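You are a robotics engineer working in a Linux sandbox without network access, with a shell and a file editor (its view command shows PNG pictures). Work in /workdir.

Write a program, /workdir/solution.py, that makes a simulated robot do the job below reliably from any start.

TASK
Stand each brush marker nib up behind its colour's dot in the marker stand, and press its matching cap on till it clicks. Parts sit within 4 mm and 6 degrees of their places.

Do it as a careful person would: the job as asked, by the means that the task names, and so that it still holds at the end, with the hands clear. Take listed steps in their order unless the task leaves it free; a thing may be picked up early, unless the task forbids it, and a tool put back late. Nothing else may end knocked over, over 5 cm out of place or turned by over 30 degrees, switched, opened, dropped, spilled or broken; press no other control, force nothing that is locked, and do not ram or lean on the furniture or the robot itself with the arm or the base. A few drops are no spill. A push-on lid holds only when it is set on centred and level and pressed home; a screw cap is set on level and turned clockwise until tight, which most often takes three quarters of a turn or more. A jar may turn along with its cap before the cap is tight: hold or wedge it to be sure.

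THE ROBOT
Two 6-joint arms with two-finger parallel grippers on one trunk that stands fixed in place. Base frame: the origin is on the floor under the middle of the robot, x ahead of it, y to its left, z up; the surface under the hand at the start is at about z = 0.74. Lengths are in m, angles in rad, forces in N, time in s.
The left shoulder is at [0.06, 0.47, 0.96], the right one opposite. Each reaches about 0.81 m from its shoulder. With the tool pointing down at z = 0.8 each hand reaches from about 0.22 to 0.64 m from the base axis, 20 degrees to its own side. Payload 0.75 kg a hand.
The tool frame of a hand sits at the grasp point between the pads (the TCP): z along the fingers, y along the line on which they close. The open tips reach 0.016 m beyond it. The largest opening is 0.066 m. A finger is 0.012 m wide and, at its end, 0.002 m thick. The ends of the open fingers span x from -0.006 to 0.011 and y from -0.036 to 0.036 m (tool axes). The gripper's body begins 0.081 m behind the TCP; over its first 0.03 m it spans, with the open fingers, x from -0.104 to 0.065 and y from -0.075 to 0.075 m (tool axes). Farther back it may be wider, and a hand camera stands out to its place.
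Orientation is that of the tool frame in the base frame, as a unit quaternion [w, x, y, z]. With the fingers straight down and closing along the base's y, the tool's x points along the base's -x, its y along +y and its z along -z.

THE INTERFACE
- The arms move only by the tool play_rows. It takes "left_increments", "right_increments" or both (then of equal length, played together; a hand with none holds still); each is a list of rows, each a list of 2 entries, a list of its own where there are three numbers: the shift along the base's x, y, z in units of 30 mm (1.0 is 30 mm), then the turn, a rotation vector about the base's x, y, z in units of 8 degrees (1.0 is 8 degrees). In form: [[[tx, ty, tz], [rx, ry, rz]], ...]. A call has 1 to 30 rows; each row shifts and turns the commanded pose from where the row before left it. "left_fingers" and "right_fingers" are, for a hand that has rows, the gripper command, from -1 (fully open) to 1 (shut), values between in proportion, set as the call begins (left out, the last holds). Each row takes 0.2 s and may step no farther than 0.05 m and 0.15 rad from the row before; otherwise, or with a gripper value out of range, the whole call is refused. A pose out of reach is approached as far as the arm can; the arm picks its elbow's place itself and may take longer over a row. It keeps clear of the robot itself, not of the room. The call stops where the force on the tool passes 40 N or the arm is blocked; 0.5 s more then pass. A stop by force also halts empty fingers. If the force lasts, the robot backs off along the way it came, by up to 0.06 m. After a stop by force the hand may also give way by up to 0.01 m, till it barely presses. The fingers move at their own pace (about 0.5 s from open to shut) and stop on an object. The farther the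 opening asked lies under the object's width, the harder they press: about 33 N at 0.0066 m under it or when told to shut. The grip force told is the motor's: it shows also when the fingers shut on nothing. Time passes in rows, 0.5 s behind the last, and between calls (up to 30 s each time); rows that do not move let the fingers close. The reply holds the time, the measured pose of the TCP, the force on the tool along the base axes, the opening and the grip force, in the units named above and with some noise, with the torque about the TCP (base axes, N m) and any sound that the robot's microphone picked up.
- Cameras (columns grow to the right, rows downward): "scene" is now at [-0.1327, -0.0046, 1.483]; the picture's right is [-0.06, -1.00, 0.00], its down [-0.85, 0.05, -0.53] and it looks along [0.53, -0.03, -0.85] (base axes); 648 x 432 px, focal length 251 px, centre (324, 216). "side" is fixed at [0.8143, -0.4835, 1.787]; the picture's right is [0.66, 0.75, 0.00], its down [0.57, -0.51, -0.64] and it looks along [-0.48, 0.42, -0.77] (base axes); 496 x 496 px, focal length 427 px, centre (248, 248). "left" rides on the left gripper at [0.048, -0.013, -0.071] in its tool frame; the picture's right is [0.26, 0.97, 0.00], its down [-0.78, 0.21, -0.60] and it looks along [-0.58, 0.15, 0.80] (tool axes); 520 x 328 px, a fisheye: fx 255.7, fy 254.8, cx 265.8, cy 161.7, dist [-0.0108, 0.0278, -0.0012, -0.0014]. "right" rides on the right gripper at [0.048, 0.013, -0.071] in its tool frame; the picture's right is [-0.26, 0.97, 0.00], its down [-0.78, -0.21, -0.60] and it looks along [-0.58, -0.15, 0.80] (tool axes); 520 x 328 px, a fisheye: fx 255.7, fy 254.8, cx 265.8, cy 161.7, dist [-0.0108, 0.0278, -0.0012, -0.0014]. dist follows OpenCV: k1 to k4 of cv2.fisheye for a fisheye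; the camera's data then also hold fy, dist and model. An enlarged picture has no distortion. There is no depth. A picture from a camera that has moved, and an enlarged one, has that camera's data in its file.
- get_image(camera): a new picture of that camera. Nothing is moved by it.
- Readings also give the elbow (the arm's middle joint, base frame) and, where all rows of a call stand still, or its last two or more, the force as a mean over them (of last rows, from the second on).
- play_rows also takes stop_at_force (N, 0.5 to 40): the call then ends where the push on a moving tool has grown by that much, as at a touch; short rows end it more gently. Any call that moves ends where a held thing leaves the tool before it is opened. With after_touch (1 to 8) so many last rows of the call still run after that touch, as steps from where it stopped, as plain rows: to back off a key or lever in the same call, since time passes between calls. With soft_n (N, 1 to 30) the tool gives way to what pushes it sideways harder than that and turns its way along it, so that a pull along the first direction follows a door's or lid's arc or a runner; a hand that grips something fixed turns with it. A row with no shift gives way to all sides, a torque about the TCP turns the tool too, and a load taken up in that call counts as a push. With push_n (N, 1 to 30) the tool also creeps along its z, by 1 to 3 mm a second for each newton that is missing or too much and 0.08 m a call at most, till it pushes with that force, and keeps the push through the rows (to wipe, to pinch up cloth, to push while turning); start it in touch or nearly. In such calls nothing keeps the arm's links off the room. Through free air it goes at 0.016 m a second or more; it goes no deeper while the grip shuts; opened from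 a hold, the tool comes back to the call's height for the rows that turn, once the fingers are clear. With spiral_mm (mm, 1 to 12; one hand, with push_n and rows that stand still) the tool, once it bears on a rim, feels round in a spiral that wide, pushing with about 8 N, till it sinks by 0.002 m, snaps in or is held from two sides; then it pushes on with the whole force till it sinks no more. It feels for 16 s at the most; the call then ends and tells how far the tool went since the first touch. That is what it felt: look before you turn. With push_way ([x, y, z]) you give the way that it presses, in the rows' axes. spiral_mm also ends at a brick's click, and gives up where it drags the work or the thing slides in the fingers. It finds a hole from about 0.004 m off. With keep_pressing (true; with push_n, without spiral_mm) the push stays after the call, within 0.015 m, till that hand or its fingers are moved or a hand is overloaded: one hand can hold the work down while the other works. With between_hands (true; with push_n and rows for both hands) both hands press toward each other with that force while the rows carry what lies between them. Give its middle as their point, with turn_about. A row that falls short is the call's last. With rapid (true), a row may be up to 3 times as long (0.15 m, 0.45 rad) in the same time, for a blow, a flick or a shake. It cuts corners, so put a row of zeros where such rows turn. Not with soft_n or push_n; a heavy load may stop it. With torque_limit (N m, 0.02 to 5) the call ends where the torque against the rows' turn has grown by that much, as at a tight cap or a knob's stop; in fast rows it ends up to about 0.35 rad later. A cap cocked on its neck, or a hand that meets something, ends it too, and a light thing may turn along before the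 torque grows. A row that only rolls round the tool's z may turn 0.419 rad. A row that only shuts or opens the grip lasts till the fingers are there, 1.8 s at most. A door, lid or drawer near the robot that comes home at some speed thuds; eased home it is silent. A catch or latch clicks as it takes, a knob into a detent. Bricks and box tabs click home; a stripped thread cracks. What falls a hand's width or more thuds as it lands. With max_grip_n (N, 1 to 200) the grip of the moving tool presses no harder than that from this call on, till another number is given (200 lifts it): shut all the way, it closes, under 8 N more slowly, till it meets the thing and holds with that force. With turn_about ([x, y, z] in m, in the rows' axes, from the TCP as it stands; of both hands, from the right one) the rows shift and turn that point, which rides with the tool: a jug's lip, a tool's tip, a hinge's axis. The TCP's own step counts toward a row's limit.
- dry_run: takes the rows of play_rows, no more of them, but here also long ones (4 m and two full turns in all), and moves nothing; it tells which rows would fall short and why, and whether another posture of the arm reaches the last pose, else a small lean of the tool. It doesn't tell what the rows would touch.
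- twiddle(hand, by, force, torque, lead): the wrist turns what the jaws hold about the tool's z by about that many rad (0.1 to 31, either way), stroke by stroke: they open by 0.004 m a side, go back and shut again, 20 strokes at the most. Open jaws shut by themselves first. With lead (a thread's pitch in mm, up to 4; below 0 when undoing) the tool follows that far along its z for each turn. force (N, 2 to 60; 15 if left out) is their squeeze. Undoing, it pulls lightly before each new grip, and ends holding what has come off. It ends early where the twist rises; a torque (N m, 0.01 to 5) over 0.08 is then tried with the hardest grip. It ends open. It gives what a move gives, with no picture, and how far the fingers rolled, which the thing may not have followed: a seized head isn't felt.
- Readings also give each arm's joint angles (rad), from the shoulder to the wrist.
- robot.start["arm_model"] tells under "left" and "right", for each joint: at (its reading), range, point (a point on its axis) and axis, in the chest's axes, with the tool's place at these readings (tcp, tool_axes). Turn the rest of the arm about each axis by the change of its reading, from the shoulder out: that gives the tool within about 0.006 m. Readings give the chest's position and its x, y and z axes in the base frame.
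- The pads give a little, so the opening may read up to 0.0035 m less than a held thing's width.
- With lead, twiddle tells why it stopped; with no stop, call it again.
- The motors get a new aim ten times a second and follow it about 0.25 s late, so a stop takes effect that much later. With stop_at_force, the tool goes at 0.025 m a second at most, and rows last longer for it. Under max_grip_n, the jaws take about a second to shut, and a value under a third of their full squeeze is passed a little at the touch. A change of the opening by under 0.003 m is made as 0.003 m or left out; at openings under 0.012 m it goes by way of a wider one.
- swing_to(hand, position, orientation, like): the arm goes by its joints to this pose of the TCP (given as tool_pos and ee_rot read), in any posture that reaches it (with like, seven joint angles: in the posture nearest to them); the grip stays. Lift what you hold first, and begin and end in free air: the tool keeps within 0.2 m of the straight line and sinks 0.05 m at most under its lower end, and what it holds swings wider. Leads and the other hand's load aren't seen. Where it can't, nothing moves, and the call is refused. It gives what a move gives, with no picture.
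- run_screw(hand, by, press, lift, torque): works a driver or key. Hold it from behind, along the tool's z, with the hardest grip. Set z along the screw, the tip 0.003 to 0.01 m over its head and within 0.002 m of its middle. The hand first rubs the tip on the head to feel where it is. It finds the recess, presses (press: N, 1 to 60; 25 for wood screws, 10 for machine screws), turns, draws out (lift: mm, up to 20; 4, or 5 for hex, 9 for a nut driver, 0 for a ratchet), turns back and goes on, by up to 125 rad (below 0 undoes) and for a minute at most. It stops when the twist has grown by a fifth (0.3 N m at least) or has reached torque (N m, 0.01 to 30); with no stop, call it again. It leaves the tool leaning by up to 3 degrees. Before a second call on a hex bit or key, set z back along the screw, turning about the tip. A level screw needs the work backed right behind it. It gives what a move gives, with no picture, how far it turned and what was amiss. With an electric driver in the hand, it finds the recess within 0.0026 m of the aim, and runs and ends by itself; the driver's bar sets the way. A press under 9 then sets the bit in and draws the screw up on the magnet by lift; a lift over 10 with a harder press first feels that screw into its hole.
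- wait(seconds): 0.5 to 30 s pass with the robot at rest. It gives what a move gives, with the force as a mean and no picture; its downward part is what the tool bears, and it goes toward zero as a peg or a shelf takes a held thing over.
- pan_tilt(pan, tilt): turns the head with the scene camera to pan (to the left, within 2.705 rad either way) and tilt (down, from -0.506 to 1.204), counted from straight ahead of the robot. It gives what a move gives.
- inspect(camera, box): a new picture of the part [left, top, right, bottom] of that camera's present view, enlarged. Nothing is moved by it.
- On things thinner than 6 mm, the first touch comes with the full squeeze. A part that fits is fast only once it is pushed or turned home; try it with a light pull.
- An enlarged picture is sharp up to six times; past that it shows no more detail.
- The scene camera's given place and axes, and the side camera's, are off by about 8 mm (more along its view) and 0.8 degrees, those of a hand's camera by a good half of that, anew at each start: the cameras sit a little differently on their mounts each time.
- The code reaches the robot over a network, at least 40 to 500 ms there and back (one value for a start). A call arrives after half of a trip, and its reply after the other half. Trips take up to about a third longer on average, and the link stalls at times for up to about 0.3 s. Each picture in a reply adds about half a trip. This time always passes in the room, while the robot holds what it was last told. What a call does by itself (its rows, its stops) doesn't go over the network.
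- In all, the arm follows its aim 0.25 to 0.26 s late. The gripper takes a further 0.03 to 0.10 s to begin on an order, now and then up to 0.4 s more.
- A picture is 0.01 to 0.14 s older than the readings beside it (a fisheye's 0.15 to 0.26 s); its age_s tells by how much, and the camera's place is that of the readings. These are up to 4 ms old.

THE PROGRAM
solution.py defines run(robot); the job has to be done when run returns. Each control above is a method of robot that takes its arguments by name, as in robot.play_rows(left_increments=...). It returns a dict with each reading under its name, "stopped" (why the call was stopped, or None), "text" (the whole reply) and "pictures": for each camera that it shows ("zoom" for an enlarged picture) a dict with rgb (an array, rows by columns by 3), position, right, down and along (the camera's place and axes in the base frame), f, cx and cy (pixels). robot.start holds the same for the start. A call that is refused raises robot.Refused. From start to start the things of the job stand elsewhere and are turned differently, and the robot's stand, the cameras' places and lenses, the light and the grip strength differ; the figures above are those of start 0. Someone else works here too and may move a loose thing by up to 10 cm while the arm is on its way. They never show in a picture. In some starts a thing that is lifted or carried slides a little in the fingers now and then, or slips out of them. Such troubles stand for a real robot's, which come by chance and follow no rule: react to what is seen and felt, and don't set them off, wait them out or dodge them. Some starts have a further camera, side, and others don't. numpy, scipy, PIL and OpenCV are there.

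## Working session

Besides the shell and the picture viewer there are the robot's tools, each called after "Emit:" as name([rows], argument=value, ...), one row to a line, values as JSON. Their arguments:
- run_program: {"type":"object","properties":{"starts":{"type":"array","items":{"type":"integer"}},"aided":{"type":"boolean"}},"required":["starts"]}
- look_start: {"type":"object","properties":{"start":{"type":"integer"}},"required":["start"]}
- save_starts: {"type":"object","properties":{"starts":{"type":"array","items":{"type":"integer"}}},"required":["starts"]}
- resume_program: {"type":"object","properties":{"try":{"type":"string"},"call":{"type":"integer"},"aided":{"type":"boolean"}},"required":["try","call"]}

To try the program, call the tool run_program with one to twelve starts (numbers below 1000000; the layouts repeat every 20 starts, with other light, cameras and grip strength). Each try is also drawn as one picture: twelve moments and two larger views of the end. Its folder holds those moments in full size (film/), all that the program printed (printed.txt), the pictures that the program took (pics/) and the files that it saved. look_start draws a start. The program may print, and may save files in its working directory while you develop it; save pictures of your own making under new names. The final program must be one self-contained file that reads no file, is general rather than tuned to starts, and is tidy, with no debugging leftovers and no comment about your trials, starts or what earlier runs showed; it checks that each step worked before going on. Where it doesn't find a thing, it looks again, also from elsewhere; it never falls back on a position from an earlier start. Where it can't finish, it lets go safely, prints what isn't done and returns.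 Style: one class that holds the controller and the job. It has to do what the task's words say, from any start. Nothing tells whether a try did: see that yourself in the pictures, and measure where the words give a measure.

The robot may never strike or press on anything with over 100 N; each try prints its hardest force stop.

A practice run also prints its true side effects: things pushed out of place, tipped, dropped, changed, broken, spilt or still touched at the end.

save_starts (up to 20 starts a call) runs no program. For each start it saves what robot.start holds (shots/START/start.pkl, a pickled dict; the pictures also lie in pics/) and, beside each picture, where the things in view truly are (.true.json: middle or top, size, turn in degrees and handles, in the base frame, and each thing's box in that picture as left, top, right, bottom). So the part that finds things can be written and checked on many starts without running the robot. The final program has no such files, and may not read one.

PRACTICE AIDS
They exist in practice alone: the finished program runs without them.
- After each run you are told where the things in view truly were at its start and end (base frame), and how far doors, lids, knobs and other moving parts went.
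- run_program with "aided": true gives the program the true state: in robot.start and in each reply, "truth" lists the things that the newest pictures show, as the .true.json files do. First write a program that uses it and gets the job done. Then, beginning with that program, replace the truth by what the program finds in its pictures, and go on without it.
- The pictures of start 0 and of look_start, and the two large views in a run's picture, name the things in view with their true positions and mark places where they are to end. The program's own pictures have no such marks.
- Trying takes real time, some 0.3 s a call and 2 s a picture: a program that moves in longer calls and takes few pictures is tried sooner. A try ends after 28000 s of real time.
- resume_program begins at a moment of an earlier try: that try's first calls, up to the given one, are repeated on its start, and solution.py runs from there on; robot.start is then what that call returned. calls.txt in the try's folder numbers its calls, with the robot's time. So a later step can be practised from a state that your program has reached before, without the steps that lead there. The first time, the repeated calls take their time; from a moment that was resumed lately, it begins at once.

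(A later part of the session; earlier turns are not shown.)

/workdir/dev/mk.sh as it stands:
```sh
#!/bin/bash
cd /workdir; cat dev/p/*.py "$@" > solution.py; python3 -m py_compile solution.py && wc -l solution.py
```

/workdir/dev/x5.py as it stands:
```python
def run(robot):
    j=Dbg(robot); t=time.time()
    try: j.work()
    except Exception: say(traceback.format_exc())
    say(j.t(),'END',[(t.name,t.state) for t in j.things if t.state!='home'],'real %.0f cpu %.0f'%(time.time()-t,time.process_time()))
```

```bash
cd /workdir && cat dev/p/10_geom.py dev/p/15_body.py dev/p/25_mat.py dev/p/27_cal.py dev/p/30_things.py
```

```text
"""Stand eight brush markers nib up in their stand and press their caps on."""
from types import SimpleNamespace as Record

import cv2
import numpy as np
from numpy.linalg import inv, norm
from scipy.optimize import least_squares
from scipy.sparse.csgraph import dijkstra
from scipy.spatial.transform import Rotation

# ---------------------------------------------------------------- poses (4 x 4 matrices)

X, Y, Z = np.eye(3)


def unit(v):
    return v / np.maximum(norm(v, axis=-1, keepdims=True), 1e-12)


def dot(a, b):
    return (a * b).sum(-1)


def pose(place=(0, 0, 0), axes=np.eye(3)):
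    place = np.asarray(place, float)
    out = np.zeros(np.broadcast_shapes(place.shape[:-1], axes.shape[:-2]) + (4, 4))
    out[..., :3, :3], out[..., :3, 3], out[..., 3, 3] = axes, place, 1
    return out


def turned(vector):
    axes = Rotation.from_rotvec(vector.reshape(-1, 3).copy()).as_matrix()
    return pose(axes=axes.reshape(vector.shape + (3,)))


def spin(axis, angle):
    return turned(np.multiply.outer(angle, axis))


def slide(axis, length):
    return pose(np.multiply.outer(length, axis))


def twisted(twist):
    return pose(twist[..., :3]) @ turned(twist[..., 3:6])


def twist_of(frame):
    return np.concatenate([origin(frame), Rotation.from_matrix(frame[..., :3, :3]).as_rotvec()], -1)


def origin(frame):
    return frame[..., :3, 3]


def axis_of(frame):
    return frame[..., :3, 2]


def placed(frame, points):
    """Points (n, 3) of a frame, or one point, in the frame's parent."""
    if np.ndim(points) == 1:
        return frame[..., :3, :3] @ points + origin(frame)
    return points @ np.swapaxes(frame[..., :3, :3], -1, -2) + origin(frame)[..., None, :]


def pointing(place, z, toward_x):
    """The frame with this z whose x lies nearest to a given direction."""
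    z = unit(z)
    y = unit(np.cross(z, toward_x))
    return pose(place, np.stack(np.broadcast_arrays(np.cross(y, z), y, z), -1))


def grid(*values):
    return [v.ravel() for v in np.meshgrid(*values, indexing='ij')]


# ---------------------------------------------------------------- the arms

SIDE = {'left': 1, 'right': -1}
OTHER = {'left': 'right', 'right': 'left'}
UPPER_ARM, ELBOW_BEND, FOREARM, HAND = 0.30585, 0.19595, 0.3, 0.1997


def shoulder(hand):
    return np.array([0.06, 0.47 * SIDE[hand], 0.96])


def links(hand, q):
    """Frames of the elbow, the wrist and the tool."""
    upper = pose(shoulder(hand)) @ spin(Z, q[..., 0]) @ spin(Y, q[..., 1] + ELBOW_BEND)
    elbow = upper @ slide(Z, UPPER_ARM) @ spin(Y, q[..., 2] - ELBOW_BEND)
    wrist = elbow @ slide(Z, FOREARM) @ spin(Z, q[..., 3]) @ spin(Y, q[..., 4])
    return elbow, wrist, wrist @ slide(Z, HAND) @ spin(Z, q[..., 5])


def forward(hand, q):
    return links(hand, q)[2]


def inverse(hand, tool):
    """Joint angles for tool poses; a pose out of reach gets a straight elbow."""
    wrist = origin(tool) - HAND * axis_of(tool) - shoulder(hand)
    cosine = (dot(wrist, wrist) - UPPER_ARM ** 2 - FOREARM ** 2) / (2 * UPPER_ARM * FOREARM)
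    bend = np.arccos(np.clip(cosine, -1, 1))
    waist = np.arctan2(wrist[..., 1], wrist[..., 0])
    lean = (np.arctan2(norm(wrist[..., :2], axis=-1), wrist[..., 2])
            - np.arctan2(FOREARM * np.sin(bend), UPPER_ARM + FOREARM * np.cos(bend)))
    m = spin(Y, -lean - bend) @ spin(Z, -waist) @ tool
    return np.stack([waist, lean - ELBOW_BEND, bend + ELBOW_BEND,
                     np.arctan2(m[..., 1, 2], m[..., 0, 2]), np.arccos(np.clip(m[..., 2, 2], -1, 1)),
                     np.arctan2(m[..., 2, 1], -m[..., 2, 0])], -1)


def steps_between(a, b):
    """Shift and turn from pose a to pose b, both in the base's axes."""
    return np.concatenate([origin(b) - origin(a), twist_of(b @ inv(a))[..., 3:]], -1)


def jacobian(hand, q, point=np.eye(4)):
    return steps_between(forward(hand, q) @ point, forward(hand, q + 1e-6 * np.eye(6)) @ point).T / 1e-6


JOINT_LOW = np.array([-2.0, -1.6, 0.45, -2.9, 0.22, -2.9])
JOINT_HIGH = np.array([2.0, 1.17, 2.75, 2.9, 2.08, 2.9])
JOINT_LAG = np.array([0.0047, 0.013, 0.007, 0.001, 0.0014, 0.0025])   # how far friction keeps a joint behind
JOINT_SAG = np.array([0, 0.04, 0.035, 0.11, 0.07, 0])               # sag for each metre of the hand's lever
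JOINT_STIFFNESS = np.array([300, 250, 240, 42, 85, 30])             # N m / rad
WIDEST = 0.066

# Balls (x, y, z, radius) that fill the gripper, in tool axes; a finger's y counts from its pad.
FINGER_BALLS = np.array([(0.002 + x * s, y, z, r) for s in (-1, 1) for x, y, z, r in (
    (0.003, 0.002, 0.013, 0.003), (0.004, 0.003, 0.003, 0.005), (0.007, 0.006, -0.010, 0.007),
    (0.010, 0.011, -0.027, 0.009), (0.013, 0.016, -0.047, 0.013), (0.011, 0.022, -0.068, 0.017),
    (0.009, 0.025, -0.089, 0.019))])
BODY_BALLS = np.array([(x, y * s, z, r) for x, y, z, r in (
    (-0.002, 0.036, -0.092, 0.028), (-0.005, 0, -0.100, 0.036), (-0.008, 0, -0.130, 0.037),
    (0, 0, -0.165, 0.038), (0, 0, -0.200, 0.042), (-0.055, 0, -0.126, 0.021),
    (-0.079, 0.009, -0.121, 0.022), (-0.097, 0.011, -0.111, 0.020), (0.051, 0.013, -0.080, 0.015))
    for s in ((-1, 1) if y else (1,))])


def gripper_balls(gap):
    finger = FINGER_BALLS + [0, gap / 2, 0, 0]
    return np.concatenate([finger, finger * [1, -1, 1, 1], BODY_BALLS])


def box_distance(points, middle, half):
    beyond = abs(points - middle) - half
    return norm(np.maximum(beyond, 0), axis=-1) + np.minimum(beyond.max(-1), 0)


def rod_distance(points, start, end):
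    along = np.clip((points - start) @ (end - start) / dot(end - start, end - start), 0, 1)
    return norm(points - start - along[..., None] * (end - start), axis=-1)


def joint_room(q):
    """How far a posture is from the nearest joint limit; negative beyond it."""
    return np.minimum(q - JOINT_LOW, JOINT_HIGH - q).min(-1)


def lifted(hand, q):
    """The aim at which the joints, sagging under the arm's weight, come to rest at q."""
    heights = placed(forward(hand, q[..., None, :] + 1e-6 * np.eye(7, 6, -1)), -0.12 * Z)[..., 2]
    return q + JOINT_SAG * (heights[..., 1:] - heights[..., :1]) / 1e-6


def subdivided(hand, corners, shift, turn):
    """Postures along straight joint moves, so close that the tool steps no farther than told."""
    path = []
    for a, b in zip(corners, corners[1:]):
        tools = forward(hand, np.linspace(a, b, 13))
        sizes = norm(steps_between(tools[:-1], tools[1:]).reshape(-1, 2, 3), axis=-1) / [shift, turn]
        path.append(np.linspace(a, b, int(max(12 * sizes.max(), abs(b - a).max() / (1.5 * turn))) + 2)[1:])
    return np.concatenate(path)


def spread_out(postures, count):
    """A few postures that differ as much as can be."""
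    scaled, chosen = postures / postures.std(0), [0]
    while len(chosen) < count:
        chosen.append(norm(scaled[:, None] - scaled[chosen], axis=-1).min(1).argmax())
    return postures[chosen]


def tour(start, postures):
    """The postures in an order that always goes to the nearest one next."""
    left = list(postures)
    while left:
        start = left.pop(int(norm(np.array(left) - start, axis=1).argmin()))
        yield start


MAT_THICKNESS = 0.008


def find_mat(view, stand):
    """Frame and half size of the mat: the patch that has the tint seen round the stand."""
    cell, size = 0.004, (200, 360)
    corner = origin(stand) - [0.4, 0.72, STAND[2]]
    points = corner + np.stack([*np.indices(size), np.zeros(size)], -1) * cell
    rgb = np.log(cv2.GaussianBlur(sample(view.rgb, project(view, points)), (0, 0), 1) + 1)
    tint = rgb[..., 1] - rgb[..., 0]
    distance = box_distance(placed(inv(stand), points), 0, STAND)
    ring = (distance > 0.02) & (distance < 0.08)
    alike = (abs(tint - np.median(tint[ring])) < 0.07) & (abs(rgb - np.median(rgb[ring], 0)).max(-1) < 0.6)
    patches = cv2.connectedComponents(cv2.morphologyEx(np.uint8(alike), cv2.MORPH_OPEN, np.ones((4, 4))))[1]
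    beside = np.isin(patches, patches[distance < 0.03]) & (patches > 0)
    middle, sides, angle = cv2.minAreaRect(np.float32(np.argwhere(beside)))
    quarters = round(angle / 90)
    frame = pose(corner + np.r_[middle, 0] * cell) @ spin(Z, np.radians(angle - 90 * quarters))
    return frame, np.roll(sides, quarters) * cell / 2


def adjust(shots, mounts, stand):
    """The stand's pose and each arm's errors (base, joints, camera) that best explain the shots."""
    per_arm = np.r_[0.004, 0.004, 0.002, 0.005, 0.005, 0.001, 0.03, 0.012, 0.012, 0.08, 0.03, 0.06,
                    0.004, 0.004, 0.006, 0.008, 0.008, 0.008]
    spread = np.r_[0.03, 0.03, 0.01, 0.1, per_arm, per_arm]

    def weight(hand, shot):
        axes = (forward(hand, shot.q) @ mounts[hand])[:3, :3]
        jitter = 0.0006 * np.kron(np.eye(2), axes.T) @ jacobian(hand, shot.q, mounts[hand])
        return inv(np.linalg.cholesky(jitter @ jitter.T + 2 * shot.covariance + 1e-8 * np.eye(6)))

    data = {hand: [np.array(column) for column in zip(*[(s.q, inv(s.seen), weight(hand, s)) for s in shots[hand]])]
            for hand in SIDE}

    def unpack(x):
        x = x * spread
        return stand @ pose(x[:3]) @ spin(Z, x[3]), {
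            hand: (pose(shoulder(hand)) @ twisted(base) @ pose(-shoulder(hand)), offsets, twisted(camera))
            for hand, (base, offsets, camera) in zip(SIDE, x[4:].reshape(2, 3, 6))}

    def misfits(x):
        frame, errors = unpack(x)
        out = [x]
        for hand, (q, eyes, weights) in data.items():
            base, offsets, fix = errors[hand]
            miss = twist_of(inv(base @ forward(hand, q + offsets) @ mounts[hand] @ fix) @ frame @ eyes)
            out.append((weights @ miss[..., None]).ravel())
        return np.concatenate(out)

    result = least_squares(misfits, least_squares(misfits, 0 * spread).x, loss='cauchy', f_scale=3)
    return *unpack(result.x), np.percentile(abs(result.fun[len(spread):]), 80)


# ---------------------------------------------------------------- markers and caps

def lathe(corners, *rings):
    """The corners of a convex part from its rings (height, radius)."""
    circle = placed(spin(Z, np.arange(corners) * 2 * np.pi / corners), X)
    return np.concatenate([circle * radius + height * Z for height, radius in rings])


# A thing's frame sits at the end that is to point down; z runs along the thing.
MARKER = Record(name='marker', length=0.132, body=0.105, radius=0.007, rest=0.006, drop=0.012,
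                parts=[lathe(6, (0, 0.0059), (0.001, 0.00693), (0.105, 0.00693)),
                       lathe(12, (0.120, 0.0027), (0.132, 0.0005))])
CAP = Record(name='cap', length=0.035, body=0.035, radius=0.008, rest=0.008, drop=0,
             parts=[lathe(24, (0, 0.008), (0.033, 0.008), (0.035, 0.0065))])


def core(thing):
    """The ends of a rod that, with the thing's radius, fills the thing."""
    return placed(thing.frame, np.outer([0.004, thing.shape.length - 0.004], Z))


def load_balls(load):
    heights = np.linspace(0.005, load.shape.length - 0.005, round(load.shape.length / 0.012))
    return np.column_stack([placed(load.hold, np.outer(heights, Z)), np.full(len(heights), load.shape.radius)])


def lying(shape, middle, heading):
    return pose(middle) @ spin(Z, heading + np.pi / 2) @ spin(X, np.pi / 2) @ slide(Z, -shape.body / 2)


def hull(view, points):
    """Indices and pixels of the points that bound the picture of a convex part."""
    pixels = project(view, points).clip(-1e4, 1e4)
    order = cv2.convexHull(np.float32(pixels), returnPoints=False)[:, 0]
    return order, pixels[order]


def pixels_per_metre(view, point):
    return view.focal / max((point - origin(view.frame)) @ axis_of(view.frame), 0.03)


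def blanked(view, parts):
    """The view with these convex parts painted black, as if something hid them."""
    cover = np.zeros(view.labels.shape, np.uint8)
    for points in parts:
        if ((points - origin(view.frame)) @ axis_of(view.frame) > 0.01).all():
            outline = np.int32(hull(view, points)[1].round())
            cv2.fillConvexPoly(cover, outline, 1)
            cv2.polylines(cover, [outline], True, 1, 1 + int(0.003 * pixels_per_metre(view, points.mean(0))))
    return Record(**{**vars(view), 'rgb': view.rgb * (1 - cover)[..., None], 'labels': np.where(cover, DARK, view.labels)})


def probes(shape, frames, eye):
    """For each pose, points just within and just outside the outline that the eye sees."""
    axis, foot = axis_of(frames)[:, None], origin(frames)[:, None]
    heights = np.linspace(0.003, shape.body - 0.003, 6)
    spine = foot + axis * np.r_[heights, heights, 0, 0, 0, shape.body, shape.body, shape.body][:, None]
    sight = unit(spine - eye)
    across = unit(np.cross(sight, axis))
    along = np.cross(across, sight) * np.repeat([0, -1, 1], [12, 3, 3])[:, None]
    sideways = across * np.r_[[-1] * 6, [1] * 6, [-0.4, 0, 0.4] * 2][:, None]
    bulge = shape.radius * abs(dot(sight, axis))[..., None]
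    return [spine + sideways * (shape.radius + step) + along * (bulge + step) for step in (-0.003, 0.003)]


def likeness(shape, colour, views, near):
    """A function that tells, for poses, how well each view shows the thing there (up to about 1)."""
    masks = [cv2.GaussianBlur(np.float32(view.labels == colour), (0, 0), 0.0015 * pixels_per_metre(view, near))
             for view in views]

    def scores(frames):
        sides = [[sample(mask, project(view, points)) for points in probes(shape, frames, origin(view.frame))]
                 for view, mask in zip(views, masks)]
        return np.array([(within - outside).mean(-1) for within, outside in sides])

    return scores


def search(prior, scores, random, count=500):
    """The best of many drawn poses, drawn ever closer round the good ones."""
    x = random.normal(size=(count, 7)) * np.linspace(0, 2, count)[:, None]
    for shrink in range(1, 9):
        best = x[np.argsort(0.004 * dot(x, x) - scores(varied(prior, x)).sum(0))[:20]]
        steps = random.normal(size=(300, 7)) * random.uniform(0, 0.7 ** shrink, (300, 1))
        x = np.concatenate([best, best.repeat(15, 0) + steps])
    return best[0]


def thing_marks(view, shape, colour, frame, reach, held):
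    """Edges of the right colour near the thing's outline; a held thing's edges to black are the fingers'."""
    scale = pixels_per_metre(view, placed(frame, shape.body / 2 * Z))
    points, normals = [], []
    for part in shape.parts:
        order, pixels = hull(view, placed(frame, part))
        loop = part[np.r_[order, order[0]]]
        arc = np.r_[0, np.cumsum(norm(np.diff(loop, axis=0), axis=1))]
        stations = np.arange(0.001, arc[-1], 0.002)
        points.append(np.column_stack([np.interp(stations, arc, column) for column in loop.T]))
        normals.append(unit(np.roll(pixels, -1, 0) - pixels)[np.searchsorted(arc, stations) - 1, ::-1] * [1, -1])
    points, normals = np.concatenate(points), np.concatenate(normals)
    pixels = project(view, placed(frame, points))

    def test(inner, outer, inner_rgb, outer_rgb):
        return (inner == colour) & (outer != colour) & (outer_rgb.max(-1) >= (45 if held else 12))

    offsets, found = find_edges(view, pixels, normals, 2 + int(reach * scale), test)
    return Record(view=view, points=points[found], pixels=(pixels + normals * offsets[:, None])[found],
                  normals=normals[found], noise=0.3 + 0.0003 * scale, sought=len(points))


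def fit_thing(shape, colour, prior, views, random, held=False):
    """The pose that fits the views best, and the share of the outline that each view bears out."""
    scores = likeness(shape, colour, views, origin(prior.frame))
    x = np.r_[search(prior, scores, random), np.zeros(3 * len(views) * (len(views) > 1))]
    for reach in (0.003, 0.002, 0.001):
        marks = [thing_marks(view, shape, colour, frame, reach, held) for view, frame in zip(views, as_seen(prior, x, views))]
        x, _, errors = solve(prior, x, marks, 1500 * reach)
    borne_out = np.split(abs(errors) < 2, np.cumsum([len(m.points) for m in marks]))
    return Record(frame=varied(prior, x), likeness=scores(np.array(as_seen(prior, x, views))).diagonal(),
                  shares=np.array([good.sum() / m.sought for good, m in zip(borne_out, marks)]))


def patches(view, colour, height):
    """Where patches of a colour would lie at this height, and their areas there."""
    mask = cv2.morphologyEx(np.uint8(view.labels == colour), cv2.MORPH_CLOSE, np.ones((3, 3)))
    _, _, stats, middles = cv2.connectedComponentsWithStats(mask)
    places = on_level(view, middles[1:], height)
    return places, stats[1:, 4] / np.array([pixels_per_metre(view, place) for place in places]) ** 2


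def resting_guesses(shape, ground, askew=False):
    """The ways in which a thing can rest near a point: on level ground there, or propped up anyhow."""
    headings = np.arange(6) * np.pi / 3 if shape is MARKER else np.arange(3) * np.pi / 3
    frames = [lying(shape, ground + shape.rest * Z, heading) for heading in headings]
    if shape is CAP:
        frames.append(pose(ground))
    rise, tilt = (0.007, 0.3) if askew else (1e-5, 1e-4)
    return [guess(frame, pose(ground), (0.007, 0.007, rise), (tilt, tilt, 0.4)) for frame in frames]


def across_sight(view, thing):
    """The guess that a thing lies a little to one side of where this view expects it."""
    middle = middle_of(thing)
    return guess(thing.frame, pointing(middle, middle - origin(view.frame), X), (0.003, 0.003, 1e-5), (1e-4, 1e-4, 0.06))


def unevenness(view, frame, height):
    """How unevenly lit an end of a cap is: the closed end is flat, the open one is a dark pit."""
    disc = lathe(16, *[(height, radius) for radius in (0.0015, 0.0032, 0.0045, 0.0056)])
    shifts = np.column_stack(grid(*[np.linspace(-0.0015, 0.0015, 7)] * 2, [0]))
    light = sample(view.rgb, project(view, placed(frame, disc + shifts[:, None]))).max(-1)
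    low, high = np.percentile(light, [8, 92], axis=1)
    return ((high - low) / (high + 8)).min()


def nib_seen(view, colour, frame):
    """How much of the marker's colour shows where its nib would be."""
    spots = np.column_stack(grid(*[np.linspace(-0.003, 0.003, 5)] * 2, np.linspace(0.119, 0.131, 7)))
    return sample(np.float32(view.labels == colour), project(view, placed(frame, spots))[None]).mean()


def end_for_end(shape, frame):
    return frame @ slide(Z, shape.body) @ spin(X, np.pi)


def middle_of(thing):
    return placed(thing.frame, thing.shape.body / 2 * Z)


def apart(shape, a, b):
    """How far the ends of a thing in two poses are from each other."""
    ends = np.outer([0, shape.body], Z)
    return norm(placed(a, ends) - placed(b, ends), axis=1).max()


def merit(fit):
    return (fit.likeness + fit.shares).mean()


# ---------------------------------------------------------------- grips

GAP = 0.025                                       # the opening with which the fingers go round a thing
TIPS = np.column_stack(grid([-0.003, 0.007], [-GAP / 2 - 0.002, GAP / 2 + 0.002], [0.016]))
# A grip: the tool's lean toward the thing's lower end, the side of the camera, the height on the thing.
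MARKER.grips = np.column_stack(grid(np.radians([-28, -14, 0, 12, 20, 28, 36, 45, 54]), [0, np.pi], [0.092, 0.072, 0.04]))
CAP.grips = np.column_stack(grid(np.radians([-45, -20, 0, 12, 20, 28, 36, 45, 54, 70, 86]), [0, np.pi], [0.024, 0.016]))


def gripping(frame, grips, round_by, floor):
    """Tool poses for grips taken from a side of the thing, and how far the tips get past its axis."""
    upright = abs(axis_of(frame)[..., 2:]) > 0.7
    frame = pointing(origin(frame), axis_of(frame), np.where(upright, X, Z))
    tool = (frame @ slide(Z, grips[..., 2]) @ spin(Z, round_by) @ spin(Y, -np.pi / 2 - grips[..., 0])
            @ spin(Z, grips[..., 1]) @ pose([-0.002, 0, -0.007]))
    too_low = np.maximum(floor + 0.0008 - placed(tool, TIPS)[..., 2].min(-1), 0)
    back = too_low / np.maximum(-axis_of(tool)[..., 2], 0.05)
    return tool @ slide(Z, -back), 0.009 - back
```

```bash
cd /workdir && cat dev/p/20_vision.py dev/lib.py; dev/mk.sh dev/dbg.py dev/x5.py
```

```text
# ---------------------------------------------------------------- pictures

COLOURS = ('yellow', 'orange', 'red', 'pink', 'purple', 'blue', 'teal', 'green')
WOOD, GREY, DARK = 8, 9, 10
# For each colour: its range of hue and its range of saturation.
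PAINT = ((41, 70, .62, 1), (14, 36, .72, 1), (345, 372, .6, 1), (305, 348, .25, .62),
         (252, 295, .42, 1), (210, 248, .55, 1), (168, 200, .55, 1), (95, 150, .42, 1))


def classify(rgb):
    hue, saturation, value = cv2.split(cv2.cvtColor(rgb, cv2.COLOR_RGB2HSV))
    labels = np.full(hue.shape, GREY, np.uint8)
    labels[(hue > 10) & (hue < 50) & (saturation > 0.25)] = WOOD
    for colour, (first, last, low, high) in enumerate(PAINT):
        labels[((hue - first) % 360 < last - first) & (saturation > low) & (saturation <= high)] = colour
    labels[value < 22] = DARK
    return labels


def camera_frame(picture):
    axes = np.column_stack([picture['right'], picture['down'], picture['along']])
    return pose(picture['position'], Rotation.from_matrix(axes).as_matrix())


def make_view(picture, frame, slack):
    """A picture with its camera's pose; what it shows may be displaced by about the slack."""
    rgb = cv2.GaussianBlur(np.asarray(picture['rgb'], np.float32), (0, 0), 0.8)
    return Record(rgb=rgb, labels=classify(rgb), frame=frame, slack=slack, focal=picture['f'],
                  centre=np.array([picture['cx'], picture['cy']]) - 0.5)


def project(view, points):
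    local = (points - origin(view.frame)) @ view.frame[:3, :3]
    return local[..., :2] / np.maximum(local[..., 2:], 1e-3) * view.focal + view.centre


def rays(view, pixels):
    flat = (pixels - view.centre) / view.focal
    return unit(np.concatenate([flat, np.ones_like(flat[..., :1])], -1) @ view.frame[:3, :3].T)


def on_level(view, pixels, height):
    eye, ray = origin(view.frame), rays(view, pixels)
    return eye + ray * (height - eye[2]) / np.minimum(ray[..., 2:], -1e-3)


def inside(view, pixels, margin=0):
    return ((pixels >= margin) & (pixels <= np.array(view.labels.shape[::-1]) - 1 - margin)).all(-1)


def sample(image, pixels):
    return cv2.remap(image, np.float32(pixels), None, cv2.INTER_LINEAR, borderMode=cv2.BORDER_REPLICATE)


def find_edges(view, pixels, normals, reach, test):
    """Along each normal, the offset of the best edge whose two sides pass the test."""
    lines = pixels[:, None] + normals[:, None] * np.arange(-reach - 4, reach + 5)[:, None]
    rgb, seen = sample(view.rgb, lines), inside(view, lines)
    labels = classify(rgb)
    good = test(labels[:, 1:-7], labels[:, 7:-1], rgb[:, 1:-7], rgb[:, 7:-1]) & seen[:, 1:-7] & seen[:, 7:-1]
    score = norm(rgb[:, 5:-3] - rgb[:, 3:-5], axis=-1) * good / (1 + np.linspace(-1, 1, 2 * reach + 1) ** 2)
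    best = score.argmax(1)
    ramp = rgb[np.arange(len(best))[:, None], best[:, None] + np.arange(1, 8)]
    rise = ramp[:, -1] - ramp[:, 0]
    fraction = 3.5 - dot((ramp - ramp[:, :1]).sum(1), rise) / np.maximum(dot(rise, rise), 1)
    return best - reach + fraction, (score.max(1) > 4) & (abs(fraction) < 1) & (norm(rise, axis=1) > 18)


def guess(frame, pivot, shift, turn, roll=0.0):
    """A pose with its doubt: shifts along and turns about a pivot's axes, and a roll about its own z."""
    spread = np.r_[shift * np.ones(3), turn * np.ones(3), roll]
    return Record(frame=frame, pivot=pivot, spread=spread)


def varied(prior, x):
    x = x[..., :7] * prior.spread
    return prior.pivot @ twisted(x) @ (inv(prior.pivot) @ prior.frame) @ spin(Z, x[..., 6])


def as_seen(prior, x, views):
    """The varied pose as each view has it: beyond its first seven numbers, x holds a shift for each."""
    frame = varied(prior, x)
    if x.shape[-1] == 7:
        return [frame] * len(views)
    return [pose(x[..., 7 + 3 * i:10 + 3 * i] * view.slack) @ frame for i, view in enumerate(views)]


def solve(prior, x, marks, scale):
    """Robust least squares that lays model points on their marks; gives x, its covariance and the errors."""
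    for _ in range(6):
        frames = as_seen(prior, x + 1e-4 * np.eye(len(x) + 1, len(x), -1), [m.view for m in marks])
        errors = np.concatenate([dot(project(m.view, placed(frame, m.points)) - m.pixels, m.normals) / m.noise
                                 for frame, m in zip(frames, marks)], 1)
        slope = (errors[1:] - errors[0]) / 1e-4
        weighted = slope / (1 + (errors[0] / scale) ** 2)
        covariance = inv(weighted @ slope.T + np.eye(len(x)))
        x = x - covariance @ (weighted @ errors[0] + x)
    return x, covariance, errors[0]


# ---------------------------------------------------------------- the stand

STAND = np.array([0.155, 0.045, 0.044])          # half length, half width, height
DOTS = np.array([[(i - 3.5) * 0.036, -0.024, 0.0002] for i in range(8)])
HOLES = DOTS * X + 0.012 * Y
HOLE_DEPTH = 0.032
HOLE_RIM, STRIP_EDGE, TOP_EDGE = 8, 9, 10


def stand_outline():
    """Edge points on the stand's top with their outward normals and kinds (0 to 7: the dots)."""
    ring = placed(spin(Z, np.arange(12) * np.pi / 6), X)
    parts = [(DOTS[i] + 0.01 * ring, ring, i) for i in range(8)]
    parts += [(hole - 0.0018 * Z + 0.0076 * ring, ring, HOLE_RIM) for hole in HOLES]
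    for middle, length, width, kind in ((DOTS.mean(0), 0.15, 0.0131, STRIP_EDGE), (0, *STAND[:2], TOP_EDGE)):
        for out, along, count in ((width * Y, length * X, 24), (length * X, width * Y, 6)):
            for sign in (-1, 1):
                line = middle + sign * out + np.linspace(-along, along, count + 2)[1:-1]
                parts.append((line, np.tile(sign * unit(out), (count, 1)), kind))
    return (np.concatenate([p[0] for p in parts]), np.concatenate([p[1] for p in parts]),
            np.concatenate([np.full(len(p[0]), p[2]) for p in parts]))


STAND_OUTLINE = stand_outline()


def stand_marks(view, stand, reach):
    points, outward, kinds = STAND_OUTLINE
    eye = placed(inv(stand), origin(view.frame)) - points
    pixels = project(view, placed(stand, points))
    along = project(view, placed(stand, points + 1e-3 * np.cross(Z, outward))) - pixels
    normals = unit(along[:, ::-1] * [-1, 1])
    facing = dot(eye, outward) / eye[:, 2]
    kind = kinds[:, None]

    def test(inner, outer, inner_rgb, outer_rgb):
        inner_light, outer_light = inner_rgb.max(-1), outer_rgb.max(-1)
        return np.select(
            [kind == HOLE_RIM, kind == STRIP_EDGE, kind == TOP_EDGE],
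            [(outer == WOOD) & (inner_light < 0.6 * outer_light) & (inner_rgb[..., 0] > inner_rgb[..., 2] + 2)
             & ((inner >= WOOD) | (inner == 1)),
             (inner == GREY) & (outer == WOOD) & (inner_rgb.min(-1) > 0.8 * outer_light),
             (inner == WOOD) & (outer == GREY) & (outer_light > 55)],
            (inner == kind) & (outer == GREY) & (outer_rgb.min(-1) > np.maximum(0.62 * inner_light, 80)))

    offsets, found = find_edges(view, pixels, normals, reach, test)
    found &= np.select([kinds == HOLE_RIM, kinds == TOP_EDGE], [facing < 0.6, facing < 0], True)
    return Record(view=view, points=points[found], pixels=(pixels + normals * offsets[:, None])[found],
                  normals=normals[found], noise=0.4)


def dot_blobs(view):
    """Colours and pixels of the round patches that lie on white."""
    found = []
    for colour in range(8):
        count, blobs, stats, middles = cv2.connectedComponentsWithStats(np.uint8(view.labels == colour))
        for i in range(1, count):
            left, top, width, height, area = stats[i]
            if area < 10 or not inside(view, np.array([[left, top], [left + width, top + height]]), 1).all():
                continue
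            window = np.s_[max(top - 4, 0):top + height + 4, max(left - 4, 0):left + width + 4]
            blob, rgb = np.uint8(blobs[window] == i), view.rgb[window]
            ring = cv2.dilate(blob, np.ones((7, 7))) > cv2.dilate(blob, np.ones((3, 3)))
            if (rgb[ring].min(-1) > 0.6 * rgb[blob > 0].max(-1).mean()).mean() > 0.4:
                found.append((colour, *middles[i]))
    found = np.array(found).reshape(-1, 3)
    return found[:, 0].astype(int), found[:, 1:]


def spot_stand(view, height):
    """The stand's rough pose from its row of dots, with these dots as marks."""
    colours, pixels = dot_blobs(view)
    places, best = on_level(view, pixels, height + DOTS[0, 2]), []
    for a, b in zip(*np.nonzero(colours[:, None] < colours)):
        pitch = (places[b] - places[a]) / (colours[b] - colours[a])
        if 0.029 < norm(pitch) < 0.045:
            miss = norm(places - places[a] - np.outer(colours - colours[a], pitch), axis=1)
            agreed = np.nonzero(miss < 0.007)[0]
            if len(set(colours[agreed])) > len(set(colours[best])):
                best, frame = agreed, pointing(places[a], Z, pitch) @ pose(-DOTS[colours[a]])
    if len(set(colours[best])) < 3:
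        return None
    return Record(frame=frame, view=view, points=DOTS[colours[best]].repeat(2, 0), noise=1.0,
                  pixels=pixels[best].repeat(2, 0), normals=np.tile(np.eye(2), (len(best), 1)))


def fit_stand(view, prior, dots=None):
    """The stand's pose as this view shows it, or None where too little of it is seen."""
    x = solve(prior, np.zeros(7), [dots], 50)[0] if dots else np.zeros(7)
    for reach in (12, 7, 4, 3):
        x, covariance, errors = solve(prior, x, [stand_marks(view, varied(prior, x), reach)], reach / 2)
    if (abs(errors) < 2).sum() < 40 or np.median(abs(errors)) > 1.2:
        return None
    return Record(frame=varied(prior, x), covariance=(covariance * np.outer(prior.spread, prior.spread))[:6, :6])


import glob as _g, pickle, json, sys, time, glob
exec(compile(''.join(open(f).read() for f in sorted(_g.glob('/workdir/dev/p/*.py'))),'/tmp/sol_all.py','exec'))
open('/tmp/sol_all.py','w').write(''.join(open(f).read() for f in sorted(_g.glob('/workdir/dev/p/*.py'))))
from PIL import Image
np.set_printoptions(precision=4,suppress=True,linewidth=200)
def load(f):
    d=json.load(open(f[:-4]+'.json')); d={k:(np.array(v) if isinstance(v,list) else v) for k,v in d.items()}
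    d['rgb']=np.array(Image.open(f).convert('RGB')); return d
def sv(a,f='/tmp/a.png'): Image.fromarray(np.clip(a,0,255).astype(np.uint8)).save(f)
def tile(ims,cols,f='/tmp/a.png',scale=1):
    ims=[cv2.resize(np.float32(i),None,fx=scale,fy=scale,interpolation=cv2.INTER_AREA) for i in ims]
    h=max(i.shape[0] for i in ims); w=max(i.shape[1] for i in ims); W=np.zeros((h*((len(ims)+cols-1)//cols),w*min(cols,len(ims)),3))
    for k,i in enumerate(ims): W[h*(k//cols):h*(k//cols)+i.shape[0],w*(k%cols):w*(k%cols)+i.shape[1]]=i if i.ndim==3 else i[...,None]
    sv(W,f)
def jq(h,d):
    q=np.delete(np.array(d[h+'_joint angles']),2)
    return q*np.array([-1,1,1,-1,1,-1]) if h=='left' else q
def truths(n):
    T={}
    for f in glob.glob(f'/workdir/shots/{n}/pics/*.true.json'):
        for k in [v for v in json.load(open(f)).values() if isinstance(v,list)][0]: T[k['name']]=k
    return T
def unpack(v,bal=1):
    if v is None: return None
    rgb=np.float32(v.rgb)*np.float32(bal); return Record(**{**vars(v),'rgb':rgb,'labels':classify(rgb)})
PAL=np.array([[255,255,0],[255,128,0],[255,0,0],[255,150,200],[150,0,255],[0,0,255],[0,220,220],[0,200,0],[110,80,50],[128,128,128],[0,0,0]])
def outline(v,shape,frame,im=None,col=(255,255,255)):
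    im=np.uint8(v.rgb.clip(0,255)).copy() if im is None else im
    for p in shape.parts: cv2.polylines(im,[np.int32(hull(v,placed(frame,p))[1]*16)],True,col,1,cv2.LINE_AA,4)
    return im
def unj(v):
    rgb=np.float32(cv2.imdecode(v.jpg,1)); return Record(rgb=rgb,labels=classify(rgb),slack=getattr(v,'slack',.001),frame=v.frame,focal=v.focal,centre=v.centre)
def getm(run,n):
    m=pickle.load(open(glob.glob(f'/workdir/runs/{run}*/m/%03d.pkl'%n)[0],'rb')); m.views=[unj(v) for v in m.views]; m.shape=MARKER if m.name.endswith('marker') else CAP; return m
def showm(run,ns,labels=False,size=300,cols=None,pad=.6):
    ims=[]
    for n in ns:
        m=getm(run,n)
        for v in m.views:
            px=project(v,placed(m.fit.frame,np.concatenate(m.shape.parts))).clip(0,np.array(v.labels.shape[::-1])); c=(px.min(0)+px.max(0))/2; r=max((px.max(0)-px.min(0)).max()*pad+12,30); k=size/2/r
            A=np.array([[k,0,size/2-k*c[0]],[0,k,size/2-k*c[1]]]); w=Record(**{**vars(v),'focal':v.focal*k,'centre':(v.centre-c)*k+size/2})
            for src in [v.rgb]+[np.float32(PAL[v.labels])]*labels:
                im=outline(w,m.shape,m.fit.frame,np.uint8(cv2.warpAffine(src,A,(size,size)).clip(0,255))); cv2.putText(im,str(n),(2,14),0,.5,(255,255,255)); ims.append(im)
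    tile(ims,cols or 1200//size)
def getjob(f):
    j=Job.__new__(Job); vars(j).update(pickle.load(open(f,'rb')))
    for t in j.things: t.shape=MARKER if t.name.endswith('marker') else CAP
    return j
def fake(n):
    st=pickle.load(open(f'/workdir/shots/{n}/start.pkl','rb')); j=Job(Record(start=st)); T=truths(n); s=T['marker stand']
    j.stand=pose(np.array(s['centre'])+[0,0,.022])@spin(Z,np.radians(s['yaw']))
    j.mat,j.mat_size=find_mat(make_view(st['pictures']['scene'],camera_frame(st['pictures']['scene']),0),j.stand)
    rng=np.random.default_rng(n); d=np.array(T['yellow brush marker']['centre'])-T['purple brush marker']['centre']; yaw=np.arctan2(d[1],d[0])
    for t in j.things:
        tr=T.get(t.name.replace(' marker',' brush marker').replace(' cap',' marker cap'))
        if not tr: tr=dict(centre=np.array(T['yellow marker cap']['centre'])+[0,.052,0],tilt=0) if 'cap' in t.name else None
        if not tr: print('missing',n,t.name); continue
        c=np.array(tr['centre'])
        if t.shape is MARKER: t.frame=lying(MARKER,c,yaw+np.pi*(c[1]>s['centre'][1])+rng.normal()*.03)@slide(Z,-.0135)
        else: t.frame=lying(CAP,c,rng.uniform(0,6.28)) if tr['tilt']>45 else pose([*c[:2],.748])
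    r=dict(st)
    for h in SIDE: r[h+'_joint angles']=np.insert(j.rest_posture(h)*np.where([1,0,0,1,0,1],-SIDE[h],1),2,0)
    j.reading=r
    return j
1479 solution.py
```

Emit:
run_program(starts=[5,19,31,35,36,26], aided=true)

```text
start 5: the program ran to its end; ended at 378 s after 220 calls; force stops 0; side effects: none; picture: runs/015_start5/film.png
truly, at the start (base frame, m): marker stand middle [0.54, 0.004, 0.77], turned -3.0 degrees; yellow brush marker middle [0.634, 0.324, 0.754], turned 99.0 degrees; orange brush marker middle [0.587, -0.227, 0.754], turned 79.0 degrees; red brush marker middle [0.525, 0.323, 0.754], turned 99.0 degrees; pink brush marker middle [0.475, -0.228, 0.754], turned 81.0 degrees; purple brush marker middle [0.647, -0.218, 0.754], turned 74.0 degrees; blue brush marker middle [0.476, 0.33, 0.754], turned 104.0 degrees; teal brush marker middle [0.535, -0.219, 0.754], turned 75.0 degrees; green brush marker middle [0.583, 0.332, 0.754], turned 102.0 degrees; yellow marker cap middle [0.413, -0.191, 0.765], turned 91.0 degrees; orange marker cap middle [0.408, 0.241, 0.765], turned 91.0 degrees; red marker cap middle [0.414, -0.295, 0.765], turned 91.0 degrees; pink marker cap middle [0.417, 0.334, 0.756], turned 74.0 degrees; purple marker cap middle [0.406, 0.397, 0.765], turned 91.0 degrees; blue marker cap middle [0.413, -0.243, 0.765], turned 91.0 degrees; teal marker cap middle [0.408, 0.293, 0.765], turned 91.0 degrees
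truly, at the end (base frame, m): marker stand middle [0.519, -0.084, 0.77], turned -6.0 degrees; yellow brush marker middle [0.634, 0.324, 0.754], turned 83.0 degrees; orange brush marker middle [0.432, -0.064, 0.826], turned -71.0 degrees; red brush marker middle [0.459, 0.259, 0.754], turned 66.0 degrees; pink brush marker middle [0.502, -0.07, 0.826], turned -99.0 degrees; purple brush marker middle [0.647, -0.218, 0.754], turned 96.0 degrees; blue brush marker middle [0.476, 0.33, 0.754], turned 87.0 degrees; teal brush marker middle [0.535, -0.219, 0.754], turned 98.0 degrees; green brush marker middle [0.583, 0.332, 0.754], turned 86.0 degrees; yellow marker cap middle [0.413, -0.191, 0.765], turned 91.0 degrees; orange marker cap middle [0.408, 0.241, 0.765], turned 91.0 degrees; red marker cap middle [0.414, -0.295, 0.765], turned 91.0 degrees; pink marker cap middle [0.419, 0.333, 0.756], turned -13.0 degrees; purple marker cap middle [0.406, 0.397, 0.765], turned 91.0 degrees; blue marker cap middle [0.413, -0.243, 0.765], turned 91.0 degrees; teal marker cap middle [0.408, 0.293, 0.765], turned 91.0 degrees

start 19: the program ran to its end; ended at 1654 s after 862 calls; force stops 0; side effects: none; picture: runs/015_start19/film.png
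truly, at the start (base frame, m): marker stand middle [0.568, 0.0, 0.77], turned -90.0 degrees; yellow brush marker middle [0.65, 0.271, 0.754], turned 111.0 degrees; orange brush marker middle [0.597, -0.279, 0.754], turned 68.0 degrees; red brush marker middle [0.541, 0.271, 0.754], turned 111.0 degrees; pink brush marker middle [0.485, -0.279, 0.754], turned 69.0 degrees; purple brush marker middle [0.656, -0.271, 0.754], turned 64.0 degrees; blue brush marker middle [0.491, 0.279, 0.754], turned 116.0 degrees; teal brush marker middle [0.545, -0.271, 0.754], turned 65.0 degrees; green brush marker middle [0.599, 0.279, 0.754], turned 114.0 degrees; yellow marker cap middle [0.423, -0.242, 0.765], turned 90.0 degrees; orange marker cap middle [0.423, 0.19, 0.765], turned 90.0 degrees; red marker cap middle [0.423, -0.346, 0.765], turned 90.0 degrees; pink marker cap middle [0.441, 0.285, 0.756], turned 170.0 degrees; purple marker cap middle [0.423, 0.346, 0.765], turned 90.0 degrees; blue marker cap middle [0.423, -0.294, 0.765], turned 90.0 degrees; teal marker cap middle [0.44, 0.23, 0.756], turned -161.0 degrees
truly, at the end (base frame, m): marker stand middle [0.568, 0.0, 0.77], turned -90.0 degrees; yellow brush marker middle [0.58, 0.125, 0.826], turned -98.0 degrees; orange brush marker middle [0.58, 0.09, 0.826], turned -171.0 degrees; red brush marker middle [0.581, 0.054, 0.826], turned 17.0 degrees; pink brush marker middle [0.58, 0.017, 0.826], turned -121.0 degrees; purple brush marker middle [0.58, -0.018, 0.826], turned -130.0 degrees; blue brush marker middle [0.581, -0.054, 0.826], turned 14.0 degrees; teal brush marker middle [0.581, -0.09, 0.826], turned -117.0 degrees; green brush marker middle [0.581, -0.125, 0.826], turned 71.0 degrees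; yellow marker cap middle [0.58, 0.125, 0.883], turned 134.0 degrees; orange marker cap middle [0.58, 0.09, 0.883], turned -155.0 degrees; red marker cap middle [0.581, 0.054, 0.883], turned 1.0 degrees; pink marker cap middle [0.58, 0.017, 0.883], turned -161.0 degrees; purple marker cap middle [0.58, -0.018, 0.883], turned -165.0 degrees; blue marker cap middle [0.581, -0.054, 0.883], turned 153.0 degrees; teal marker cap middle [0.581, -0.09, 0.883], turned 178.0 degrees

start 31: the program ran to its end; ended at 1721 s after 946 calls; force stops 0; side effects: none; picture: runs/015_start31/film.png
truly, at the start (base frame, m): marker stand middle [0.564, -0.059, 0.77], turned -91.0 degrees; yellow brush marker middle [0.65, 0.211, 0.754], turned 110.0 degrees; orange brush marker middle [0.589, -0.339, 0.754], turned 67.0 degrees; red brush marker middle [0.541, 0.212, 0.754], turned 111.0 degrees; pink brush marker middle [0.476, -0.337, 0.754], turned 69.0 degrees; purple brush marker middle [0.648, -0.332, 0.754], turned 63.0 degrees; blue brush marker middle [0.492, 0.221, 0.754], turned 115.0 degrees; teal brush marker middle [0.537, -0.33, 0.754], turned 64.0 degrees; green brush marker middle [0.6, 0.219, 0.754], turned 113.0 degrees; yellow marker cap middle [0.415, -0.299, 0.765], turned 89.0 degrees; orange marker cap middle [0.441, 0.121, 0.756], turned -144.0 degrees; red marker cap middle [0.414, -0.403, 0.765], turned 89.0 degrees; pink marker cap middle [0.435, 0.246, 0.756], turned 6.0 degrees; purple marker cap middle [0.424, 0.289, 0.765], turned 89.0 degrees; blue marker cap middle [0.415, -0.351, 0.765], turned 89.0 degrees; teal marker cap middle [0.423, 0.185, 0.765], turned 89.0 degrees
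truly, at the end (base frame, m): marker stand middle [0.564, -0.059, 0.77], turned -91.0 degrees; yellow brush marker middle [0.579, 0.066, 0.826], turned 27.0 degrees; orange brush marker middle [0.578, 0.029, 0.826], turned -119.0 degrees; red brush marker middle [0.577, -0.005, 0.826], turned -17.0 degrees; pink brush marker middle [0.577, -0.042, 0.826], turned -113.0 degrees; purple brush marker middle [0.575, -0.078, 0.826], turned -159.0 degrees; blue brush marker middle [0.576, -0.113, 0.826], turned 72.0 degrees; teal brush marker middle [0.575, -0.149, 0.826], turned -110.0 degrees; green brush marker middle [0.575, -0.185, 0.826], turned 82.0 degrees; yellow marker cap middle [0.579, 0.066, 0.883], turned 177.0 degrees; orange marker cap middle [0.578, 0.029, 0.883], turned -163.0 degrees; red marker cap middle [0.577, -0.005, 0.883], turned 5.0 degrees; pink marker cap middle [0.577, -0.042, 0.883], turned 151.0 degrees; purple marker cap middle [0.575, -0.078, 0.883], turned 21.0 degrees; blue marker cap middle [0.576, -0.113, 0.883], turned -123.0 degrees; teal marker cap middle [0.575, -0.149, 0.883], turned 27.0 degrees

start 35: the program ran to its end; ended at 1610 s after 1033 calls; force stops 0; side effects: none; picture: runs/015_start35/film.png
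truly, at the start (base frame, m): marker stand middle [0.566, 0.031, 0.77], turned -91.0 degrees; yellow brush marker middle [0.654, 0.3, 0.754], turned 109.0 degrees; orange brush marker middle [0.588, -0.249, 0.754], turned 66.0 degrees; red brush marker middle [0.545, 0.302, 0.754], turned 110.0 degrees; pink brush marker middle [0.475, -0.246, 0.754], turned 68.0 degrees; purple brush marker middle [0.647, -0.243, 0.754], turned 63.0 degrees; blue brush marker middle [0.496, 0.312, 0.754], turned 114.0 degrees; teal brush marker middle [0.536, -0.24, 0.754], turned 64.0 degrees; green brush marker middle [0.604, 0.309, 0.754], turned 113.0 degrees; yellow marker cap middle [0.418, -0.218, 0.756], turned 121.0 degrees; orange marker cap middle [0.425, 0.224, 0.765], turned 89.0 degrees; red marker cap middle [0.412, -0.312, 0.765], turned 89.0 degrees; pink marker cap middle [0.441, 0.331, 0.756], turned -113.0 degrees; purple marker cap middle [0.429, 0.38, 0.765], turned 89.0 degrees; blue marker cap middle [0.413, -0.26, 0.765], turned 89.0 degrees; teal marker cap middle [0.443, 0.266, 0.756], turned -173.0 degrees
truly, at the end (base frame, m): marker stand middle [0.566, 0.031, 0.77], turned -91.0 degrees; yellow brush marker middle [0.58, 0.156, 0.826], turned -30.0 degrees; orange brush marker middle [0.58, 0.12, 0.826], turned -173.0 degrees; red brush marker middle [0.579, 0.084, 0.826], turned 8.0 degrees; pink brush marker middle [0.578, 0.047, 0.826], turned -121.0 degrees; purple brush marker middle [0.577, 0.012, 0.826], turned -121.0 degrees; blue brush marker middle [0.577, -0.023, 0.826], turned -10.0 degrees; teal brush marker middle [0.576, -0.06, 0.826], turned -118.0 degrees; green brush marker middle [0.575, -0.096, 0.826], turned 67.0 degrees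; yellow marker cap middle [0.58, 0.156, 0.883], turned -123.0 degrees; orange marker cap middle [0.58, 0.12, 0.883], turned -77.0 degrees; red marker cap middle [0.579, 0.084, 0.883], turned 101.0 degrees; pink marker cap middle [0.578, 0.047, 0.883], turned 173.0 degrees; purple marker cap middle [0.577, 0.012, 0.883], turned 27.0 degrees; blue marker cap middle [0.577, -0.023, 0.883], turned 60.0 degrees; teal marker cap middle [0.576, -0.06, 0.883], turned 124.0 degrees

start 36: the program ran to its end; ended at 1273 s after 867 calls; force stops 0; side effects: none; picture: runs/015_start36/film.png
truly, at the start (base frame, m): marker stand middle [0.453, 0.075, 0.77], turned 29.0 degrees; yellow brush marker middle [0.541, 0.313, 0.754], turned 104.0 degrees; orange brush marker middle [0.502, -0.238, 0.754], turned 79.0 degrees; red brush marker middle [0.432, 0.31, 0.754], turned 105.0 degrees; pink brush marker middle [0.39, -0.241, 0.754], turned 81.0 degrees; purple brush marker middle [0.561, -0.229, 0.754], turned 75.0 degrees; blue brush marker middle [0.382, 0.317, 0.754], turned 110.0 degrees; teal brush marker middle [0.45, -0.232, 0.754], turned 76.0 degrees; green brush marker middle [0.49, 0.32, 0.754], turned 108.0 degrees; yellow marker cap middle [0.338, -0.216, 0.756], turned 7.0 degrees; orange marker cap middle [0.316, 0.226, 0.765], turned 91.0 degrees; red marker cap middle [0.33, -0.31, 0.765], turned 91.0 degrees; pink marker cap middle [0.314, 0.33, 0.765], turned 91.0 degrees; purple marker cap middle [0.312, 0.382, 0.765], turned 91.0 degrees; blue marker cap middle [0.321, -0.27, 0.756], turned -31.0 degrees; teal marker cap middle [0.313, 0.295, 0.756], turned -132.0 degrees
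truly, at the end (base frame, m): marker stand middle [0.453, 0.076, 0.77], turned 29.0 degrees; yellow brush marker middle [0.338, 0.025, 0.826], turned -114.0 degrees; orange brush marker middle [0.369, 0.043, 0.826], turned -61.0 degrees; red brush marker middle [0.4, 0.06, 0.826], turned -117.0 degrees; pink brush marker middle [0.432, 0.077, 0.826], turned -70.0 degrees; purple brush marker middle [0.463, 0.095, 0.826], turned 67.0 degrees; blue brush marker middle [0.495, 0.111, 0.826], turned -93.0 degrees; teal brush marker middle [0.527, 0.129, 0.826], turned 95.0 degrees; green brush marker middle [0.558, 0.148, 0.826], turned -73.0 degrees; yellow marker cap middle [0.338, 0.025, 0.883], turned -129.0 degrees; orange marker cap middle [0.369, 0.043, 0.883], turned 161.0 degrees; red marker cap middle [0.4, 0.06, 0.883], turned -150.0 degrees; pink marker cap middle [0.432, 0.077, 0.883], turned -154.0 degrees; purple marker cap middle [0.464, 0.095, 0.883], turned -38.0 degrees; blue marker cap middle [0.495, 0.111, 0.883], turned 3.0 degrees; teal marker cap middle [0.527, 0.129, 0.883], turned 138.0 degrees

start 26: the program ran to its end; ended at 1216 s after 886 calls; force stops 0; side effects: none; picture: runs/015_start26/film.png
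truly, at the start (base frame, m): marker stand middle [0.495, 0.033, 0.77], turned 38.0 degrees; yellow brush marker middle [0.597, 0.336, 0.754], turned 97.0 degrees; orange brush marker middle [0.536, -0.214, 0.754], turned 78.0 degrees; red brush marker middle [0.488, 0.337, 0.754], turned 98.0 degrees; pink brush marker middle [0.424, -0.212, 0.754], turned 80.0 degrees; purple brush marker middle [0.596, -0.207, 0.754], turned 74.0 degrees; blue brush marker middle [0.439, 0.346, 0.754], turned 103.0 degrees; teal brush marker middle [0.484, -0.205, 0.754], turned 75.0 degrees; green brush marker middle [0.546, 0.344, 0.754], turned 101.0 degrees; yellow marker cap middle [0.363, -0.174, 0.765], turned 89.0 degrees; orange marker cap middle [0.354, 0.269, 0.756], turned -30.0 degrees; red marker cap middle [0.348, -0.296, 0.756], turned 83.0 degrees; pink marker cap middle [0.37, 0.362, 0.765], turned 89.0 degrees; purple marker cap middle [0.371, 0.414, 0.765], turned 89.0 degrees; blue marker cap middle [0.362, -0.226, 0.765], turned 89.0 degrees; teal marker cap middle [0.37, 0.31, 0.765], turned 89.0 degrees
truly, at the end (base frame, m): marker stand middle [0.495, 0.033, 0.77], turned 38.0 degrees; yellow brush marker middle [0.387, -0.034, 0.826], turned -92.0 degrees; orange brush marker middle [0.416, -0.013, 0.826], turned -65.0 degrees; red brush marker middle [0.444, 0.01, 0.826], turned -91.0 degrees; pink brush marker middle [0.474, 0.032, 0.826], turned -68.0 degrees; purple brush marker middle [0.501, 0.053, 0.826], turned 96.0 degrees; blue brush marker middle [0.53, 0.074, 0.826], turned -76.0 degrees; teal brush marker middle [0.558, 0.097, 0.826], turned 103.0 degrees; green brush marker middle [0.587, 0.118, 0.826], turned -65.0 degrees;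 yellow marker cap middle [0.387, -0.034, 0.883], turned -165.0 degrees; orange marker cap middle [0.416, -0.013, 0.883], turned 97.0 degrees; red marker cap middle [0.444, 0.01, 0.883], turned -37.0 degrees; pink marker cap middle [0.474, 0.032, 0.883], turned 155.0 degrees; purple marker cap middle [0.501, 0.053, 0.883], turned 163.0 degrees; blue marker cap middle [0.53, 0.074, 0.883], turned 55.0 degrees; teal marker cap middle [0.558, 0.097, 0.883], turned 136.0 degrees
```

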